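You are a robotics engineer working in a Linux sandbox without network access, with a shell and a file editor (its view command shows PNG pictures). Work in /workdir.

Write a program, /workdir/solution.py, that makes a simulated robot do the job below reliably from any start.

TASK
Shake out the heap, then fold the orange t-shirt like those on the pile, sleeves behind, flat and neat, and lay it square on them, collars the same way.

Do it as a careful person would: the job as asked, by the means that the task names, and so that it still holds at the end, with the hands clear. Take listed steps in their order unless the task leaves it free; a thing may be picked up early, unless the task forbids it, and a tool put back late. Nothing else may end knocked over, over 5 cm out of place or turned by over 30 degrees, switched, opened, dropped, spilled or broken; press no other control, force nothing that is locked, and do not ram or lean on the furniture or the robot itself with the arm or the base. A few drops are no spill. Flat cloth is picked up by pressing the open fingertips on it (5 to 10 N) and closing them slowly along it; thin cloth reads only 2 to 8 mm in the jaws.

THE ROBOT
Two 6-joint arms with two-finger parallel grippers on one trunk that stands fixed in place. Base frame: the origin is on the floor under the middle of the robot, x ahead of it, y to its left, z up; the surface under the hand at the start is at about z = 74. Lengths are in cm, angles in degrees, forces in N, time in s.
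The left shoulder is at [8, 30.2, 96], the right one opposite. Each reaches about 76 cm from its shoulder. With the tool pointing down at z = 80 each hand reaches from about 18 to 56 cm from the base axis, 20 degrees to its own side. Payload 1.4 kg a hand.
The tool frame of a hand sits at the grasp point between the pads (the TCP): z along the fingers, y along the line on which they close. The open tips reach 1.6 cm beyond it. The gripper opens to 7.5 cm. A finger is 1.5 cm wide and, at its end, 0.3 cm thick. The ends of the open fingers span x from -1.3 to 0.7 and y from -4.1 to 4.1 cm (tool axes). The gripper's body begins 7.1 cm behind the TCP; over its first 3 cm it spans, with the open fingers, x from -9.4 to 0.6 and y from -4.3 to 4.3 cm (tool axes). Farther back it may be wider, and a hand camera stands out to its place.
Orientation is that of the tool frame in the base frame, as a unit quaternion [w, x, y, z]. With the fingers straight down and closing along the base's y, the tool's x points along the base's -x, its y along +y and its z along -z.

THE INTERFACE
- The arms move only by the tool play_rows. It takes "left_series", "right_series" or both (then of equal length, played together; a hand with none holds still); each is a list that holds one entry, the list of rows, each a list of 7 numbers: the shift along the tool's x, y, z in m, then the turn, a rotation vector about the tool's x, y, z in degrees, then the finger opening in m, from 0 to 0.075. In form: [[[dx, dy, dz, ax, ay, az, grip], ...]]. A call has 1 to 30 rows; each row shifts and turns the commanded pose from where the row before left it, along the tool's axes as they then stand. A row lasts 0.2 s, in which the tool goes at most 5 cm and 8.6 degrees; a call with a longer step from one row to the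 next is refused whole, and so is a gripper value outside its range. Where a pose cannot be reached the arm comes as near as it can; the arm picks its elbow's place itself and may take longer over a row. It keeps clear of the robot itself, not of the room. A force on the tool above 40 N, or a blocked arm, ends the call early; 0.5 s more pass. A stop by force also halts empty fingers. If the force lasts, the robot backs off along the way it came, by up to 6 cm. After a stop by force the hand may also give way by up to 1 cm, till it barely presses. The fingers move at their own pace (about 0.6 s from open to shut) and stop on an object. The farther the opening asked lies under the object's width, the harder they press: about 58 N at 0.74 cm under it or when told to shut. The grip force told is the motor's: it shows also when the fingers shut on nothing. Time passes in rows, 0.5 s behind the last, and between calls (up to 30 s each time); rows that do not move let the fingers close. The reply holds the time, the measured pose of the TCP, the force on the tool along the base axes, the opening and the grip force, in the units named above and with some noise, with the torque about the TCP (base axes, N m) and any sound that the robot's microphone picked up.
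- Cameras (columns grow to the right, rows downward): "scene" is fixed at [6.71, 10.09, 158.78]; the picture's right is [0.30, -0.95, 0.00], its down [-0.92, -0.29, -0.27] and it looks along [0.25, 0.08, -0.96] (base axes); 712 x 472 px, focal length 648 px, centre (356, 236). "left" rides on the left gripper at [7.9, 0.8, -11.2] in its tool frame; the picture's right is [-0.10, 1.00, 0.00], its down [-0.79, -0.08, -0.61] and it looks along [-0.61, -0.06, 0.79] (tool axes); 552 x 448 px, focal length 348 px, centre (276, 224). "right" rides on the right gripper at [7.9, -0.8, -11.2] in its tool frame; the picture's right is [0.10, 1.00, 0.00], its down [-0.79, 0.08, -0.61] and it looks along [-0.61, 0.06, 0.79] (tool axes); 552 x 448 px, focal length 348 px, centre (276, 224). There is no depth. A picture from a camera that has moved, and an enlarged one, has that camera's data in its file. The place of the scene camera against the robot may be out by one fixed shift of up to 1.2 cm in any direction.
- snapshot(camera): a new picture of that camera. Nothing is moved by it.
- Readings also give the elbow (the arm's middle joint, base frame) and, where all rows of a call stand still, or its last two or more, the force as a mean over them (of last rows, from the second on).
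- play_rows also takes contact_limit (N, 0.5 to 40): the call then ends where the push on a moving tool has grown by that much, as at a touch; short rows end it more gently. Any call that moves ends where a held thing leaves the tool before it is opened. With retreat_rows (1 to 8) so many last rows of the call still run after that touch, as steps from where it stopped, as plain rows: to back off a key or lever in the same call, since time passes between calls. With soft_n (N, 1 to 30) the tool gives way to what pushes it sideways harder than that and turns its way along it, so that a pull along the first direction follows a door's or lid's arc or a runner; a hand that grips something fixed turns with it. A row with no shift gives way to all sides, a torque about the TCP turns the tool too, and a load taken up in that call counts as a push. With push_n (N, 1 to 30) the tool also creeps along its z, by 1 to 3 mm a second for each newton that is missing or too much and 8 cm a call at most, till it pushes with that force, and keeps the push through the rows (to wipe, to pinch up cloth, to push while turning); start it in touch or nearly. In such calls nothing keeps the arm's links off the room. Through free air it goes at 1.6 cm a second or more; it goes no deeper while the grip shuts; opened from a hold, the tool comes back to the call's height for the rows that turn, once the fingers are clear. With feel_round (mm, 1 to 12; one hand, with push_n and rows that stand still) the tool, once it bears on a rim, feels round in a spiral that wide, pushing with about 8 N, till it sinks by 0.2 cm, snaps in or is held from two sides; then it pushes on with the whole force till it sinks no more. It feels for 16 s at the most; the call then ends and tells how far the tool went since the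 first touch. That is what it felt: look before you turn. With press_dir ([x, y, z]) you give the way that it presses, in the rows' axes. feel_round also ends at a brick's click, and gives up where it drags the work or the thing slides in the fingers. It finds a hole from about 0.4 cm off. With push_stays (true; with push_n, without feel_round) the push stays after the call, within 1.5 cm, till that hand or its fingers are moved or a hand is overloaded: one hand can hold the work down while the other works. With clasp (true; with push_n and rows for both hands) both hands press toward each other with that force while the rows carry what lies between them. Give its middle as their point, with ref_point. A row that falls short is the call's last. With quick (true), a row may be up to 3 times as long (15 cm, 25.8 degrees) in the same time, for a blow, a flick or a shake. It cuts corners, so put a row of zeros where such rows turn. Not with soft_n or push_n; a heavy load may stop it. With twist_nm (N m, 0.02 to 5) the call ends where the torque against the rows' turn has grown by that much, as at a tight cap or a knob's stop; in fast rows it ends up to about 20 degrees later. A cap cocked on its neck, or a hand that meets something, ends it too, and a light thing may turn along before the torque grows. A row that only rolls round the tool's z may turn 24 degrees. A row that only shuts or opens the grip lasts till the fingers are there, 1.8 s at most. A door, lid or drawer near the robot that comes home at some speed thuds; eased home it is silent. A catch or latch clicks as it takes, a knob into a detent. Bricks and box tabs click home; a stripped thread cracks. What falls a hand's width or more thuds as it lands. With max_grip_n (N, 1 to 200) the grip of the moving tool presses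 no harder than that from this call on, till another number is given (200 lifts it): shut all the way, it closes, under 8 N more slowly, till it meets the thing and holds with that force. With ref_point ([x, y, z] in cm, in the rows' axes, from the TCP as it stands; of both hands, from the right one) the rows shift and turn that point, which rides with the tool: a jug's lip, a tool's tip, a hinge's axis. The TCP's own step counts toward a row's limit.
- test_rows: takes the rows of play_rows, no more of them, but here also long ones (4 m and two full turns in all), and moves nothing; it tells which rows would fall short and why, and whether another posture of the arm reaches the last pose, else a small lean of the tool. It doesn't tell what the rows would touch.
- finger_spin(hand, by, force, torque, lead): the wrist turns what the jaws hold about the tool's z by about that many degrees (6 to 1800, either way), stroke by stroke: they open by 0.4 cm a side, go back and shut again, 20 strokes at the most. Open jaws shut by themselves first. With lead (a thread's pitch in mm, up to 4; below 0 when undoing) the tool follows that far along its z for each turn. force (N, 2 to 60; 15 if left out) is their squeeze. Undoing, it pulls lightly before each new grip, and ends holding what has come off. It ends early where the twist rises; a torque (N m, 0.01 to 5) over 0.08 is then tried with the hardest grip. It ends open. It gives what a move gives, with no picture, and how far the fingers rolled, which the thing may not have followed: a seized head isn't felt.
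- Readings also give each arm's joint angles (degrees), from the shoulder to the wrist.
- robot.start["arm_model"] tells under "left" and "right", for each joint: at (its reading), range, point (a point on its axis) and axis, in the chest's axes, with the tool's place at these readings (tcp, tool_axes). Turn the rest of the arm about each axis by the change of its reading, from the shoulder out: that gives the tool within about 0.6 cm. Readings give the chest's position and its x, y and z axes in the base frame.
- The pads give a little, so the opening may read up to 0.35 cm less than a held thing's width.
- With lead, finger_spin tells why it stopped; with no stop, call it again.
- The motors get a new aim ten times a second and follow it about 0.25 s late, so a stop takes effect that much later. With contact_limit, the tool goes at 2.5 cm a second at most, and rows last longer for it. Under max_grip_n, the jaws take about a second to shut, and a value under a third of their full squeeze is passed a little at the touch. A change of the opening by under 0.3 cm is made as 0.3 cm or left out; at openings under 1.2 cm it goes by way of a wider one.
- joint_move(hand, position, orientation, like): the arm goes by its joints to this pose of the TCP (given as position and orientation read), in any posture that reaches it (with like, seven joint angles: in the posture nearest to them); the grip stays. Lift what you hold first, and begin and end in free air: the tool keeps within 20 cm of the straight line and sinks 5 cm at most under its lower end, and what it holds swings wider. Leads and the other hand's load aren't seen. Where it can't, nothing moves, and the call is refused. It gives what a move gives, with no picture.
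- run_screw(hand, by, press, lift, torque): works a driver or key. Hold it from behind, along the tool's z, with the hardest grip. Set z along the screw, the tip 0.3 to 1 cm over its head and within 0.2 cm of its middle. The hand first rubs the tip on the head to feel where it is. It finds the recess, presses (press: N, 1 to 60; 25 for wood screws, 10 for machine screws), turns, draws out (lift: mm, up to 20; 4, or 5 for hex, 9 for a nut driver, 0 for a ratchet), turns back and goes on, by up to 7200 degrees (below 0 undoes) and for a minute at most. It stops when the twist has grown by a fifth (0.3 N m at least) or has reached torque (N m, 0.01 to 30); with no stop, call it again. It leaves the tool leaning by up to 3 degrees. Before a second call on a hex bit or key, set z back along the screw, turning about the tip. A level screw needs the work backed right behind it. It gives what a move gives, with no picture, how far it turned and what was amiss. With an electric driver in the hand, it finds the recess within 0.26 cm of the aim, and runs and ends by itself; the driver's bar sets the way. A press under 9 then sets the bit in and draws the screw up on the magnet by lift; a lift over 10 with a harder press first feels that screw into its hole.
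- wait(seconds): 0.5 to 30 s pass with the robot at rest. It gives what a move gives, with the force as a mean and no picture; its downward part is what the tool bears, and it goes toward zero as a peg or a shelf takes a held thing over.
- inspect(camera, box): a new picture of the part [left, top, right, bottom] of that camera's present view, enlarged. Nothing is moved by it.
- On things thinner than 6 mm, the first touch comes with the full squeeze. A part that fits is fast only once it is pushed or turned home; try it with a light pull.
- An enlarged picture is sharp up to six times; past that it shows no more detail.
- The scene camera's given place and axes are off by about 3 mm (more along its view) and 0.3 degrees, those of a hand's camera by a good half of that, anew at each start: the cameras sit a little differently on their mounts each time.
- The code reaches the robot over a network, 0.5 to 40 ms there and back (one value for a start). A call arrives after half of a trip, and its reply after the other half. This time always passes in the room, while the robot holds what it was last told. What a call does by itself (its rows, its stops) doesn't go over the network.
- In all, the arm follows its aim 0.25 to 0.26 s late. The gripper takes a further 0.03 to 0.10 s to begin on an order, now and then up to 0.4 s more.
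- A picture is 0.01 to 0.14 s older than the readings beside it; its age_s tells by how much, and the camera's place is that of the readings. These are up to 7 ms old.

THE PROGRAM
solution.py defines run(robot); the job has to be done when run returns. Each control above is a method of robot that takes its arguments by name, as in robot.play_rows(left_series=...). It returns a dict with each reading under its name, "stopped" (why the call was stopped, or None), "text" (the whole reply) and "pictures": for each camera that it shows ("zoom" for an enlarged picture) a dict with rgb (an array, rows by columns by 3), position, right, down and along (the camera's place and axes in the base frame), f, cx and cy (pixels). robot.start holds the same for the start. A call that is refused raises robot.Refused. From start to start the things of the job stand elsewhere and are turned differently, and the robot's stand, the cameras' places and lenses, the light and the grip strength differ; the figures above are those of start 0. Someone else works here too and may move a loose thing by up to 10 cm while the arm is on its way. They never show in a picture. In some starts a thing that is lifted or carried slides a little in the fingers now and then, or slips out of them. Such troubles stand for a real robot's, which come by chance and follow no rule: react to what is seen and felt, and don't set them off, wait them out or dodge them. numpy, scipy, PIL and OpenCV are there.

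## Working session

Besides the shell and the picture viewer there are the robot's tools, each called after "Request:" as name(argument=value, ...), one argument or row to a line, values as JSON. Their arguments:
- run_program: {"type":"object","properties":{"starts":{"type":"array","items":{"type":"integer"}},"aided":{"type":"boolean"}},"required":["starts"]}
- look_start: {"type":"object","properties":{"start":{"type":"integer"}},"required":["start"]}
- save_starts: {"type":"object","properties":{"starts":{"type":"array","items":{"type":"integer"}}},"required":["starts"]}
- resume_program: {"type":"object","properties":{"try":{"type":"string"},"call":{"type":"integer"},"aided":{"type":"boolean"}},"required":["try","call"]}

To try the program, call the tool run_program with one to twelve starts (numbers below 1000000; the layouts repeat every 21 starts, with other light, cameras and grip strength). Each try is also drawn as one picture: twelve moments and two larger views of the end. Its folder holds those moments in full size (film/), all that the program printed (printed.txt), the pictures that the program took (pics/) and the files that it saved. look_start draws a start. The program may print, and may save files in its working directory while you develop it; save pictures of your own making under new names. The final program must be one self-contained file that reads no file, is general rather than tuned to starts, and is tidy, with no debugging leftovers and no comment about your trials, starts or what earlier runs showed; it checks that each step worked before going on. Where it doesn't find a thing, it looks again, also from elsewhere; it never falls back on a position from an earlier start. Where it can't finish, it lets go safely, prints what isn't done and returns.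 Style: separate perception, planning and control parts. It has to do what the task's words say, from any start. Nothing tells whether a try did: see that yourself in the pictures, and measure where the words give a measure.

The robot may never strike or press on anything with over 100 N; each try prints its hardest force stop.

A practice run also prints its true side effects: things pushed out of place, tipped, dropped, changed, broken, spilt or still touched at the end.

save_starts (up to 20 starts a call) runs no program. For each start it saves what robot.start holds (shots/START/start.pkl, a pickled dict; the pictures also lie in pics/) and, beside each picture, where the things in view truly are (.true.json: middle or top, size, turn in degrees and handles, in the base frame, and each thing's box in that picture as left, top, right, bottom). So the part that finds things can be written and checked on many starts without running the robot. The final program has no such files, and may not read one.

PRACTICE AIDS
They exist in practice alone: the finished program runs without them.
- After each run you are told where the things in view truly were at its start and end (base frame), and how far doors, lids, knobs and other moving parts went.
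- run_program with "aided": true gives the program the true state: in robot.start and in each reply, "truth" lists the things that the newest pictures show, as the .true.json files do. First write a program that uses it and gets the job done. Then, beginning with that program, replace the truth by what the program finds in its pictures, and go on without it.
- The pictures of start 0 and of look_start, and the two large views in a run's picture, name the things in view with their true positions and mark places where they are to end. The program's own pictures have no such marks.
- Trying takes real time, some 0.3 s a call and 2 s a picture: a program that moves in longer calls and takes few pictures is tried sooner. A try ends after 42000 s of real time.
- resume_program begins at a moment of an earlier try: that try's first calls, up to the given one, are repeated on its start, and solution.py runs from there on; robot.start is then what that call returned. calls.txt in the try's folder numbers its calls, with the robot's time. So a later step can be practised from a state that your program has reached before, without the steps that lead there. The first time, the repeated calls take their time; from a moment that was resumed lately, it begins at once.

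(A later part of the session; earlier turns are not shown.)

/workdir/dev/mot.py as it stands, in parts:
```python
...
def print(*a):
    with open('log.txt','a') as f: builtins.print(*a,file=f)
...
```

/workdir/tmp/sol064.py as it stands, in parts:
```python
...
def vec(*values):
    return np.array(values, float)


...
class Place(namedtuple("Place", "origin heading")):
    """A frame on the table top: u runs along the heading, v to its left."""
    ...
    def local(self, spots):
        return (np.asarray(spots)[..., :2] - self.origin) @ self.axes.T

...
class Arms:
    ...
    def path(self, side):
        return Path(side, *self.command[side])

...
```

Request:
run_program(
  starts=[175,176,177,178,179,181,182,183,184,185,186,187],
)

```text
start 175: the program ran to its end; ended at 800 s after 539 calls; force stops 0; side effects: none; picture: runs/065_start175/film.png
truly, at the start (base frame, cm): orange t-shirt middle [27.6, 20.5, 78.1], its own corners (two of the hem, then the upper outer ends) [[37.1, 21.8, 74.9], [26.8, 18.3, 74.1], [36.3, 31.2, 74.8], [35.2, 14.1, 74.1]], the middle of its top edge [17.0, 23.9, 74.4], 12% lying open; folded orange t-shirt middle [40.9, -32.3, 77.9], turned -88.0 degrees; folded orange t-shirt middle [40.3, -31.7, 76.0], turned -91.0 degrees; shirt board middle [40.8, -32.0, 74.5], turned -89.0 degrees
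truly, at the end (base frame, cm): orange t-shirt middle [39.1, -31.8, 80.0], its own corners (two of the hem, then the upper outer ends) [[51.0, -28.9, 79.8], [46.0, -43.5, 79.4], [46.1, -32.8, 80.4], [45.9, -33.9, 79.0]], the middle of its top edge [58.6, -29.7, 79.1], 32% lying open; folded orange t-shirt middle [41.2, -31.1, 77.9], turned -92.0 degrees; folded orange t-shirt middle [40.7, -30.5, 76.0], turned -95.0 degrees; shirt board middle [41.1, -30.8, 74.5], turned -93.0 degrees
truly, parts that move: left curtain slides from 0 (shut) to 806 (open) mm: 644.6 at the start, 644.6 to 644.6 on the way, 644.6 at the end
This go failed: the shirt does not lie square on the pile

start 176: the program ran to its end; ended at 476 s after 292 calls; force stops 0; side effects: none; picture: runs/065_start176/film.png
truly, at the start (base frame, cm): orange t-shirt middle [27.6, 20.5, 78.1], its own corners (two of the hem, then the upper outer ends) [[37.1, 21.8, 74.9], [26.8, 18.3, 74.1], [36.3, 31.2, 74.8], [35.2, 14.1, 74.1]], the middle of its top edge [17.0, 23.9, 74.4], 12% lying open; folded orange t-shirt middle [42.7, -32.8, 77.9], turned -85.0 degrees; folded orange t-shirt middle [42.1, -32.3, 76.0], turned -88.0 degrees; shirt board middle [42.6, -32.6, 74.5], turned -86.0 degrees
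truly, at the end (base frame, cm): orange t-shirt middle [40.1, -32.3, 80.1], its own corners (two of the hem, then the upper outer ends) [[51.7, -26.0, 79.8], [50.0, -37.9, 80.5], [45.4, -28.8, 79.8], [46.3, -32.0, 79.0]], the middle of its top edge [59.3, -30.8, 79.1], 31% lying open; folded orange t-shirt middle [42.8, -32.4, 77.9], turned -85.0 degrees; folded orange t-shirt middle [42.2, -31.9, 76.0], turned -88.0 degrees; shirt board middle [42.7, -32.2, 74.5], turned -86.0 degrees
truly, parts that move: left curtain slides from 0 (shut) to 806 (open) mm: 644.6 at the start, 644.6 to 644.6 on the way, 644.6 at the end
This go failed: the chest is creased

start 177: the program ran to its end; ended at 428 s after 249 calls; force stops 0; side effects: none; picture: runs/065_start177/film.png
truly, at the start (base frame, cm): orange t-shirt middle [31.6, 17.6, 78.6], its own corners (two of the hem, then the upper outer ends) [[21.8, 21.9, 74.2], [25.0, 20.0, 74.1], [22.0, 13.7, 77.0], [22.1, 15.1, 74.4]], the middle of its top edge [37.4, 15.5, 81.9], 12% lying open; folded orange t-shirt middle [49.4, -35.4, 77.9], turned -109.0 degrees; folded orange t-shirt middle [49.0, -34.6, 76.0], turned -111.0 degrees; shirt board middle [49.4, -35.1, 74.5], turned -110.0 degrees
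truly, at the end (base frame, cm): orange t-shirt middle [50.1, -33.4, 80.1], its own corners (two of the hem, then the upper outer ends) [[62.1, -35.3, 79.0], [55.7, -42.1, 80.7], [55.2, -32.7, 80.6], [54.4, -37.4, 79.0]], the middle of its top edge [67.2, -40.5, 79.1], 30% lying open; folded orange t-shirt middle [52.6, -35.8, 77.9], turned -114.0 degrees; folded orange t-shirt middle [52.3, -35.0, 76.0], turned -117.0 degrees
truly, parts that move: left curtain slides from 0 (shut) to 806 (open) mm: 644.6 at the start, 644.6 to 644.6 on the way, 644.6 at the end

start 178: the program ran to its end; ended at 1535 s after 909 calls; force stops 0; side effects: none; picture: runs/065_start178/film.png
truly, at the start (base frame, cm): orange t-shirt middle [37.6, 20.5, 78.1], its own corners (two of the hem, then the upper outer ends) [[47.1, 21.8, 74.9], [36.8, 18.3, 74.1], [46.3, 31.2, 74.8], [45.2, 14.1, 74.1]], the middle of its top edge [27.0, 23.9, 74.4], 12% lying open; folded orange t-shirt middle [58.8, -26.4, 77.9], turned -70.0 degrees; folded orange t-shirt middle [58.1, -26.1, 76.0], turned -72.0 degrees; shirt board middle [58.6, -26.3, 74.5], turned -71.0 degrees
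truly, at the end (base frame, cm): orange t-shirt middle [43.2, 32.2, 76.7], its own corners (two of the hem, then the upper outer ends) [[31.6, 36.5, 74.5], [40.0, 45.5, 74.2], [36.4, 5.7, 76.4], [46.6, 43.9, 74.1]], the middle of its top edge [38.6, 17.3, 76.1], 20% lying open
truly, parts that move: left curtain slides from 0 (shut) to 806 (open) mm: 644.6 at the start, 644.6 to 644.6 on the way, 644.6 at the end
This go failed: the shirt does not lie smooth on the pile
This go failed: the hem was not found
Not done: the shirt does not lie neatly folded on the pile

start 179: the program ran to its end; ended at 363 s after 229 calls; force stops 0; side effects: none; picture: runs/065_start179/film.png
truly, at the start (base frame, cm): orange t-shirt middle [32.4, 16.4, 78.6], its own corners (two of the hem, then the upper outer ends) [[42.2, 12.1, 74.2], [39.0, 14.0, 74.1], [42.0, 20.3, 77.0], [41.9, 18.9, 74.4]], the middle of its top edge [26.6, 18.5, 81.9], 12% lying open; folded orange t-shirt middle [43.7, -33.4, 77.9], turned -98.0 degrees; folded orange t-shirt middle [43.2, -32.8, 76.0], turned -101.0 degrees; shirt board middle [43.6, -33.2, 74.5], turned -99.0 degrees
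truly, at the end (base frame, cm): orange t-shirt middle [40.7, -32.7, 80.0], its own corners (two of the hem, then the upper outer ends) [[52.7, -31.8, 79.8], [49.4, -41.6, 79.4], [45.8, -32.7, 81.1], [46.9, -34.0, 79.3]], the middle of its top edge [60.1, -37.2, 79.1], 32% lying open; folded orange t-shirt middle [43.8, -33.1, 77.9], turned -105.0 degrees; folded orange t-shirt middle [43.4, -32.4, 76.0], turned -108.0 degrees; shirt board middle [43.7, -32.8, 74.5], turned -106.0 degrees
truly, parts that move: left curtain slides from 0 (shut) to 806 (open) mm: 644.6 at the start, 644.6 to 644.6 on the way, 644.6 at the end

start 181: the program ran to its end; ended at 712 s after 427 calls; force stops 0; side effects: none; picture: runs/065_start181/film.png
truly, at the start (base frame, cm): orange t-shirt middle [31.6, 22.6, 78.6], its own corners (two of the hem, then the upper outer ends) [[21.8, 26.9, 74.2], [25.0, 25.0, 74.1], [22.0, 18.7, 77.0], [22.1, 20.1, 74.4]], the middle of its top edge [37.4, 20.5, 81.9], 12% lying open; folded orange t-shirt middle [43.3, -31.9, 77.9], turned -79.0 degrees; folded orange t-shirt middle [42.6, -31.5, 76.0], turned -82.0 degrees; shirt board middle [43.2, -31.7, 74.5], turned -81.0 degrees
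truly, at the end (base frame, cm): orange t-shirt middle [40.9, -34.2, 80.2], its own corners (two of the hem, then the upper outer ends) [[51.6, -32.1, 79.7], [51.0, -42.6, 79.8], [46.0, -32.0, 80.5], [44.6, -33.5, 79.7]], the middle of its top edge [60.1, -27.6, 79.7], 31% lying open; folded orange t-shirt middle [42.3, -32.9, 77.9], turned -77.0 degrees; folded orange t-shirt middle [41.6, -32.5, 76.0], turned -79.0 degrees; shirt board middle [42.1, -32.7, 74.5], turned -78.0 degrees
truly, parts that move: left curtain slides from 0 (shut) to 806 (open) mm: 644.6 at the start, 644.6 to 644.6 on the way, 644.6 at the end

start 182: the program ran to its end; ended at 337 s after 197 calls; force stops 0; side effects: none; picture: runs/065_start182/film.png
truly, at the start (base frame, cm): orange t-shirt middle [27.6, 20.5, 78.1], its own corners (two of the hem, then the upper outer ends) [[37.1, 21.8, 74.9], [26.8, 18.3, 74.1], [36.3, 31.2, 74.8], [35.2, 14.1, 74.1]], the middle of its top edge [17.0, 23.9, 74.4], 12% lying open; folded orange t-shirt middle [42.6, -34.0, 77.9], turned -81.0 degrees; folded orange t-shirt middle [41.9, -33.6, 76.0], turned -83.0 degrees; shirt board middle [42.4, -33.8, 74.5], turned -82.0 degrees
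truly, at the end (base frame, cm): orange t-shirt middle [37.7, -31.5, 80.2], its own corners (two of the hem, then the upper outer ends) [[42.6, -33.7, 81.2], [50.0, -36.3, 80.3], [45.9, -28.6, 80.4], [44.4, -31.0, 79.0]], the middle of its top edge [57.9, -28.9, 79.1], 31% lying open; folded orange t-shirt middle [42.0, -32.3, 77.9], turned -84.0 degrees; folded orange t-shirt middle [41.4, -31.8, 76.0], turned -87.0 degrees; shirt board middle [41.8, -32.1, 74.5], turned -85.0 degrees
truly, parts that move: left curtain slides from 0 (shut) to 806 (open) mm: 644.6 at the start, 644.6 to 644.6 on the way, 644.6 at the end

start 183: the program ran to its end; ended at 386 s after 241 calls; force stops 0; side effects: none; picture: runs/065_start183/film.png
truly, at the start (base frame, cm): orange t-shirt middle [32.4, 16.3, 78.6], its own corners (two of the hem, then the upper outer ends) [[42.2, 12.1, 74.2], [39.0, 14.0, 74.1], [42.0, 20.3, 77.0], [41.9, 18.9, 74.4]], the middle of its top edge [26.6, 18.4, 81.9], 12% lying open
truly, at the end (base frame, cm): orange t-shirt middle [48.5, -34.2, 80.1], its own corners (two of the hem, then the upper outer ends) [[58.9, -35.5, 79.1], [55.0, -43.8, 79.6], [53.9, -32.5, 80.6], [50.6, -38.1, 79.0]], the middle of its top edge [67.4, -37.8, 79.1], 30% lying open; folded orange t-shirt middle [49.9, -33.9, 77.9], turned -101.0 degrees; folded orange t-shirt middle [49.4, -33.2, 76.0], turned -103.0 degrees; shirt board middle [49.8, -33.6, 74.5], turned -102.0 degrees
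truly, parts that move: left curtain slides from 0 (shut) to 806 (open) mm: 644.6 at the start, 644.6 to 644.6 on the way, 644.6 at the end

start 184: the program ran to its end; ended at 432 s after 270 calls; force stops 0; side effects: none; picture: runs/065_start184/film.png
truly, at the start (base frame, cm): orange t-shirt middle [32.6, 15.5, 78.1], its own corners (two of the hem, then the upper outer ends) [[42.1, 16.8, 74.9], [31.8, 13.3, 74.1], [41.3, 26.2, 74.8], [40.2, 9.1, 74.1]], the middle of its top edge [22.0, 18.9, 74.4], 12% lying open
truly, at the end (base frame, cm): orange t-shirt middle [47.1, -31.7, 80.1], its own corners (two of the hem, then the upper outer ends) [[56.8, -24.8, 79.3], [57.9, -38.4, 80.4], [52.4, -28.4, 79.7], [53.4, -30.5, 79.0]], the middle of its top edge [65.0, -23.9, 79.1], 31% lying open
truly, parts that move: brown carton left bottom flap turns from 90 (shut) to 0 (open) degrees: 0 at the start, 0 to 0 on the way, 0 at the end; brown carton left wall turns from 90 (shut) to 0 (open) degrees: 2 at the start, 2 to 2 on the way, 2 at the end; brown carton left top flap turns from 90 (shut) to 0 (open) degrees: 0 at the start, 0 to 0 on the way, 0 at the end

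start 185: the program ran to its end; ended at 900 s after 571 calls; force stops 1, the hardest at 45 N; side effects: none; picture: runs/065_start185/film.png
truly, at the start (base frame, cm): orange t-shirt middle [27.6, 20.5, 78.1], its own corners (two of the hem, then the upper outer ends) [[37.1, 21.8, 74.9], [26.8, 18.3, 74.1], [36.3, 31.2, 74.8], [35.2, 14.1, 74.1]], the middle of its top edge [17.0, 23.9, 74.4], 12% lying open; folded orange t-shirt middle [43.8, -36.0, 77.9], turned -93.0 degrees; folded orange t-shirt middle [43.2, -35.4, 76.0], turned -96.0 degrees; shirt board middle [43.6, -35.8, 74.5], turned -95.0 degrees
truly, at the end (base frame, cm): orange t-shirt middle [41.3, -35.5, 80.0], its own corners (two of the hem, then the upper outer ends) [[55.7, -31.8, 79.0], [51.4, -45.2, 79.9], [45.8, -35.0, 79.8], [46.4, -40.8, 79.3]], the middle of its top edge [60.5, -36.9, 79.1], 31% lying open; folded orange t-shirt middle [43.7, -36.1, 77.9], turned -96.0 degrees; folded orange t-shirt middle [43.2, -35.5, 76.0], turned -98.0 degrees; shirt board middle [43.6, -35.8, 74.5], turned -97.0 degrees
truly, parts that move: left curtain slides from 0 (shut) to 806 (open) mm: 644.6 at the start, 644.6 to 644.6 on the way, 644.6 at the end

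start 186: the program ran to its end; ended at 408 s after 267 calls; force stops 0; side effects: none; picture: runs/065_start186/film.png
truly, at the start (base frame, cm): orange t-shirt middle [27.6, 15.5, 78.1], its own corners (two of the hem, then the upper outer ends) [[37.1, 16.8, 74.9], [26.8, 13.3, 74.1], [36.3, 26.2, 74.8], [35.2, 9.1, 74.1]], the middle of its top edge [17.0, 18.9, 74.4], 12% lying open; folded orange t-shirt middle [39.6, -36.6, 77.9], turned -77.0 degrees; folded orange t-shirt middle [38.9, -36.1, 76.0], turned -80.0 degrees; shirt board middle [39.4, -36.4, 74.5], turned -78.0 degrees
truly, at the end (base frame, cm): orange t-shirt middle [39.2, -36.1, 80.0], its own corners (two of the hem, then the upper outer ends) [[53.8, -27.3, 79.1], [48.0, -41.1, 79.9], [42.0, -32.2, 80.1], [46.4, -37.2, 79.0]], the middle of its top edge [57.1, -33.8, 79.1], 30% lying open; folded orange t-shirt middle [39.0, -35.6, 77.9], turned -79.0 degrees; folded orange t-shirt middle [38.3, -35.1, 76.0], turned -82.0 degrees; shirt board middle [38.8, -35.4, 74.5], turned -81.0 degrees
truly, parts that move: left curtain slides from 0 (shut) to 806 (open) mm: 644.6 at the start, 644.6 to 644.6 on the way, 644.6 at the end

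start 187: the program ran to its end; ended at 239 s after 149 calls; force stops 0; side effects: none; picture: runs/065_start187/film.png
truly, at the start (base frame, cm): orange t-shirt middle [31.4, 23.5, 78.1], its own corners (two of the hem, then the upper outer ends) [[21.9, 22.2, 74.9], [32.2, 25.7, 74.1], [22.7, 12.8, 74.8], [23.8, 29.9, 74.1]], the middle of its top edge [42.0, 20.1, 74.4], 12% lying open; folded orange t-shirt middle [46.2, -31.5, 77.9], turned -66.0 degrees; folded orange t-shirt middle [45.4, -31.3, 76.0], turned -68.0 degrees; shirt board middle [45.9, -31.4, 74.5], turned -67.0 degrees
truly, at the end (base frame, cm): orange t-shirt middle [43.2, -34.6, 80.0], its own corners (two of the hem, then the upper outer ends) [[50.3, -29.5, 79.4], [53.9, -43.9, 81.0], [51.2, -30.8, 79.8], [49.4, -33.9, 79.0]], the middle of its top edge [62.1, -26.6, 79.1], 32% lying open; folded orange t-shirt middle [46.1, -32.5, 77.9], turned -72.0 degrees; folded orange t-shirt middle [45.4, -32.2, 76.0], turned -75.0 degrees; shirt board middle [45.9, -32.4, 74.5], turned -73.0 degrees
truly, parts that move: left curtain slides from 0 (shut) to 806 (open) mm: 644.6 at the start, 644.6 to 644.6 on the way, 644.6 at the end
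```

```bash
cd /workdir; cmp solution.py tmp/sol064.py && echo same; ls runs/065_start175 runs/065_start175/film; ls runs/065_start175/pics | tail -14
cat > tmp/fin1.py <<'E'
import sys,re; sys.path.insert(0,'/workdir/dev')
from off import *
END={175:(41.2,-31.1,-2,58.6,-29.7),176:(42.8,-32.4,5,59.3,-30.8),177:(52.6,-35.8,-24,67.2,-40.5),179:(43.8,-33.1,-15,60.1,-37.2),181:(42.3,-32.9,13,60.1,-27.6),182:(42,-32.3,6,57.9,-28.9),183:(49.9,-33.9,-11,67.4,-37.8),184:(49.6,-30.9,20,65,-23.9),185:(43.7,-36.1,-6,60.5,-36.9),186:(39,-35.6,11,57.1,-33.8),187:(46.1,-32.5,18,62.1,-26.6)}
for s,e in END.items(): print(s,Place(vec(*e[:2]),e[2]).local(vec(*e[3:])))
E
python3 tmp/fin1.py
```

```text
same
runs/065_start175:
calls.txt
film
film.png
pics
printed.txt
solution.py

runs/065_start175/film:
00_0s.png
01_52s.png
02_129s.png
03_220s.png
04_323s.png
05_394s.png
06_501s.png
07_591s.png
08_641s.png
09_697s.png
10_770s.png
11_800s.png
548_zoom.json
548_zoom.png
550_right.json
550_right.png
551_zoom.json
551_zoom.png
562_scene.json
562_scene.png
563_zoom.json
563_zoom.png
565_right.json
565_right.png
566_zoom.json
566_zoom.png
175 [17.3  2. ]
176 [16.6  0.2]
177 [15.2  1.6]
179 [16.8  0.3]
181 [18.5  1.2]
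182 [16.2  1.7]
183 [17.9 -0.5]
184 [16.9  1.3]
185 [16.8  1. ]
186 [18.1 -1.7]
187 [17.   0.7]
```

```bash
cd /workdir; ls; cat tmp/fin1.py; cat dev/off.py; ls runs | tail -20; diff solution.py tmp/sol064.py && echo same; wc solution.py
```

```text
build.py
dev
pics
runs
shots
solution.py
src
src_042
src_052
src_054
src_058
src_059
src_060
src_061
src_062
src_064
start0
tmp
import sys,re; sys.path.insert(0,'/workdir/dev')
from off import *
END={175:(41.2,-31.1,-2,58.6,-29.7),176:(42.8,-32.4,5,59.3,-30.8),177:(52.6,-35.8,-24,67.2,-40.5),179:(43.8,-33.1,-15,60.1,-37.2),181:(42.3,-32.9,13,60.1,-27.6),182:(42,-32.3,6,57.9,-28.9),183:(49.9,-33.9,-11,67.4,-37.8),184:(49.6,-30.9,20,65,-23.9),185:(43.7,-36.1,-6,60.5,-36.9),186:(39,-35.6,11,57.1,-33.8),187:(46.1,-32.5,18,62.1,-26.6)}
for s,e in END.items(): print(s,Place(vec(*e[:2]),e[2]).local(vec(*e[3:])))
import sys,json,glob,pickle,os,time; sys.path.insert(0,'/workdir/dev')
from sol import *
np.set_printoptions(suppress=True,precision=1,linewidth=200)
CAM={LEFT:(vec(7.9,.8,-11.2),np.array([[-.1,.995,0],[-.79,-.08,-.61],[-.61,-.06,.79]])),RIGHT:(vec(7.9,-.8,-11.2),np.array([[.1,.995,0],[-.79,.08,-.61],[-.61,.06,.79]]))}
def load(f):
    j=json.load(open(f[:-4]+'.json')); j['rgb']=cv2.imread(f)[...,::-1].copy(); return j
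def view(f,gap=0.0,side=None,wood=None):
    p=load(f); side=side or next((a for a in SIDES if f.endswith(a+'.png')),None)
    if side is None: return View(p,None,wood)
    A=np.array([p['right'],p['down'],p['along']]); U,_,V=np.linalg.svd(A.T@CAM[side][1]); F=U@V
    return View(p,(vec(*p['position'])-F@CAM[side][0],F,gap),wood)
def paint(v):
    c=v.cloth[...,None]*vec(255,80,0)+v.wood[...,None]*vec(60,160,60)+v.grey[...,None]*vec(110,110,130)
    return np.clip(c,0,255).astype('u1')
def show(ims,cols,w=None,out='/workdir/tmp/m.png'):
    h=max(i.shape[0] for i in ims); W=max(i.shape[1] for i in ims); T=[]
    for i in ims:
        i=np.clip(i,0,255).astype('u1'); c=np.zeros((h,W,3),'u1'); c[:i.shape[0],:i.shape[1]]=i if i.ndim==3 else i[...,None]; T.append(c if w is None else cv2.resize(c,(w,int(h*w/W)),interpolation=cv2.INTER_AREA))
    while len(T)%cols: T.append(T[0]*0)
    cv2.imwrite(out,np.vstack([np.hstack(T[k:k+cols]) for k in range(0,len(T),cols)])[...,::-1])
def truth(s):
    "things by name for a layout"
    out={}
    for k in (s,s%21,s%21+21):
        for f in sorted(glob.glob(f'/workdir/shots/{k}/pics/*.true.json')):
            for t in json.load(open(f))['things']:
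                n=t['name']+(' low' if t['name'].startswith('folded') and t['centre'][2]<77 else ''); out.setdefault(n,t)
    return out
def true_pile(s):
    T=truth(s); t=T.get('folded orange t-shirt') or T.get('shirt board')
    return None if t is None else Place(vec(*t['centre'][:2]),t['yaw']+90)
def true_pile(s):
    T=truth(s); t=T.get('folded orange t-shirt') or T.get('shirt board')
    for f in [] if t else glob.glob('/workdir/runs/030_start*/data.pkl'):
        if int(f.split('start')[1].split('/')[0])%21==s%21:
            for e in pickle.load(open(f,'rb')):
                if e[0]=='truth':
                    for x in e[2] or []:
                        if x['name'].startswith('folded') and x['centre'][2]>77: t=t or x
    return None if t is None else Place(vec(*t['centre'][:2]),t['yaw']+90)
def run_views(run):
    "the Views of a dev run, with their records"
    out=[]
    R=pickle.load(open(f'/workdir/runs/{run}/views.pkl','rb')); F=sorted(glob.glob(f'/workdir/runs/{run}/pics/*.png'))
    for r,f in zip(R,F[len(F)-len(R):]):
        assert f.endswith(('zoom' if r['zoom'] else r['camera'])+'.png'),f
        r['load']=(lambda f=f,r=r,wood='run': View(load(f),r['hand'],r['wood'] if isinstance(wood,str) else wood)); r['file']=f; out.append(r)
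    return out
062_start169
062_start170
062_start171
062_start172
062_start173
062_start174
063_start180
064_start201
065_start175
065_start176
065_start177
065_start178
065_start179
065_start181
065_start182
065_start183
065_start184
065_start185
065_start186
065_start187
same
 1786 11919 95807 solution.py
```

```bash
cd /workdir; for s in 175 176 177 178 179 181 182 183 184 185 186 187; do echo == $s; ls runs/065_start$s runs/065_start$s/film | tr '\n' ' '; echo; ls runs/065_start$s/pics/*.png | tail -8 | xargs -n1 basename| tr '\n' ' '; echo; cat runs/065_start$s/printed.txt; done
```

```text
== 175
runs/065_start175: calls.txt film film.png pics printed.txt solution.py  runs/065_start175/film: 00_0s.png 01_52s.png 02_129s.png 03_220s.png 04_323s.png 05_394s.png 06_501s.png 07_591s.png 08_641s.png 09_697s.png 10_770s.png 11_800s.png 
547_scene.png 548_zoom.png 550_right.png 551_zoom.png 562_scene.png 563_zoom.png 565_right.png 566_zoom.png 
This go failed: the shirt does not lie square on the pile
== 176
runs/065_start176: calls.txt film film.png pics printed.txt solution.py  runs/065_start176/film: 00_0s.png 01_31s.png 02_65s.png 03_94s.png 04_144s.png 05_192s.png 06_261s.png 07_309s.png 08_344s.png 09_374s.png 10_427s.png 11_476s.png 
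300_right.png 301_zoom.png 304_scene.png 306_right.png 307_zoom.png 319_scene.png 321_right.png 322_zoom.png 
This go failed: the chest is creased
== 177
runs/065_start177: calls.txt film film.png pics printed.txt solution.py  runs/065_start177/film: 00_0s.png 01_31s.png 02_64s.png 03_99s.png 04_136s.png 05_174s.png 06_233s.png 07_278s.png 08_311s.png 09_351s.png 10_383s.png 11_428s.png 
241_right.png 249_scene.png 259_scene.png 261_right.png 264_scene.png 266_right.png 276_scene.png 278_right.png 
== 178
runs/065_start178: calls.txt film film.png pics printed.txt solution.py  runs/065_start178/film: 00_0s.png 01_558s.png 02_876s.png 03_1013s.png 04_1158s.png 05_1242s.png 06_1342s.png 07_1404s.png 08_1439s.png 09_1471s.png 10_1499s.png 11_1535s.png 
911_zoom.png 913_scene.png 914_zoom.png 922_scene.png 923_zoom.png 925_right.png 936_scene.png 938_right.png 
This go failed: the shirt does not lie smooth on the pile
This go failed: the hem was not found
Not done: the shirt does not lie neatly folded on the pile
== 179
runs/065_start179: calls.txt film film.png pics printed.txt solution.py  runs/065_start179/film: 00_0s.png 01_25s.png 02_51s.png 03_72s.png 04_96s.png 05_133s.png 06_176s.png 07_226s.png 08_276s.png 09_302s.png 10_334s.png 11_363s.png 
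224_scene.png 235_scene.png 237_right.png 240_scene.png 242_right.png 253_scene.png 254_zoom.png 256_right.png 
== 181
runs/065_start181: calls.txt film film.png pics printed.txt solution.py  runs/065_start181/film: 00_0s.png 01_51s.png 02_123s.png 03_205s.png 04_288s.png 05_361s.png 06_423s.png 07_518s.png 08_554s.png 09_604s.png 10_678s.png 11_712s.png 
433_zoom.png 435_right.png 438_scene.png 439_zoom.png 441_right.png 454_scene.png 456_right.png 457_zoom.png 
== 182
runs/065_start182: calls.txt film film.png pics printed.txt solution.py  runs/065_start182/film: 00_0s.png 01_25s.png 02_44s.png 03_69s.png 04_97s.png 05_129s.png 06_156s.png 07_194s.png 08_229s.png 09_288s.png 10_313s.png 11_337s.png 
183_right.png 192_scene.png 203_scene.png 205_right.png 208_scene.png 210_right.png 223_scene.png 225_right.png 
== 183
runs/065_start183: calls.txt film film.png pics printed.txt solution.py  runs/065_start183/film: 00_0s.png 01_27s.png 02_52s.png 03_81s.png 04_112s.png 05_152s.png 06_187s.png 07_238s.png 08_290s.png 09_324s.png 10_351s.png 11_386s.png 
246_right.png 249_scene.png 251_right.png 253_right.png 264_scene.png 266_right.png 268_right.png 270_right.png 
== 184
runs/065_start184: calls.txt film film.png pics printed.txt solution.py  runs/065_start184/film: 00_0s.png 01_25s.png 02_62s.png 03_85s.png 04_114s.png 05_164s.png 06_210s.png 07_277s.png 08_319s.png 09_345s.png 10_400s.png 11_432s.png 
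266_zoom.png 276_scene.png 278_right.png 281_scene.png 283_right.png 295_scene.png 297_right.png 299_right.png 
== 185
runs/065_start185: calls.txt film film.png pics printed.txt solution.py  runs/065_start185/film: 00_0s.png 01_72s.png 02_152s.png 03_280s.png 04_361s.png 05_477s.png 06_575s.png 07_644s.png 08_697s.png 09_779s.png 10_850s.png 11_900s.png 
581_scene.png 582_zoom.png 584_right.png 585_zoom.png 597_scene.png 598_zoom.png 600_right.png 601_zoom.png 
== 186
runs/065_start186: calls.txt film film.png pics printed.txt solution.py  runs/065_start186/film: 00_0s.png 01_25s.png 02_66s.png 03_85s.png 04_114s.png 05_168s.png 06_212s.png 07_288s.png 08_316s.png 09_346s.png 10_381s.png 11_408s.png 
273_right.png 276_scene.png 277_zoom.png 279_right.png 280_zoom.png 294_scene.png 295_zoom.png 297_right.png 
== 187
runs/065_start187: calls.txt film film.png pics printed.txt solution.py  runs/065_start187/film: 00_0s.png 01_9s.png 02_31s.png 03_43s.png 04_65s.png 05_86s.png 06_103s.png 07_133s.png 08_153s.png 09_175s.png 10_208s.png 11_239s.png 
136_scene.png 147_scene.png 149_right.png 152_scene.png 154_right.png 167_scene.png 169_right.png 170_zoom.png 
```

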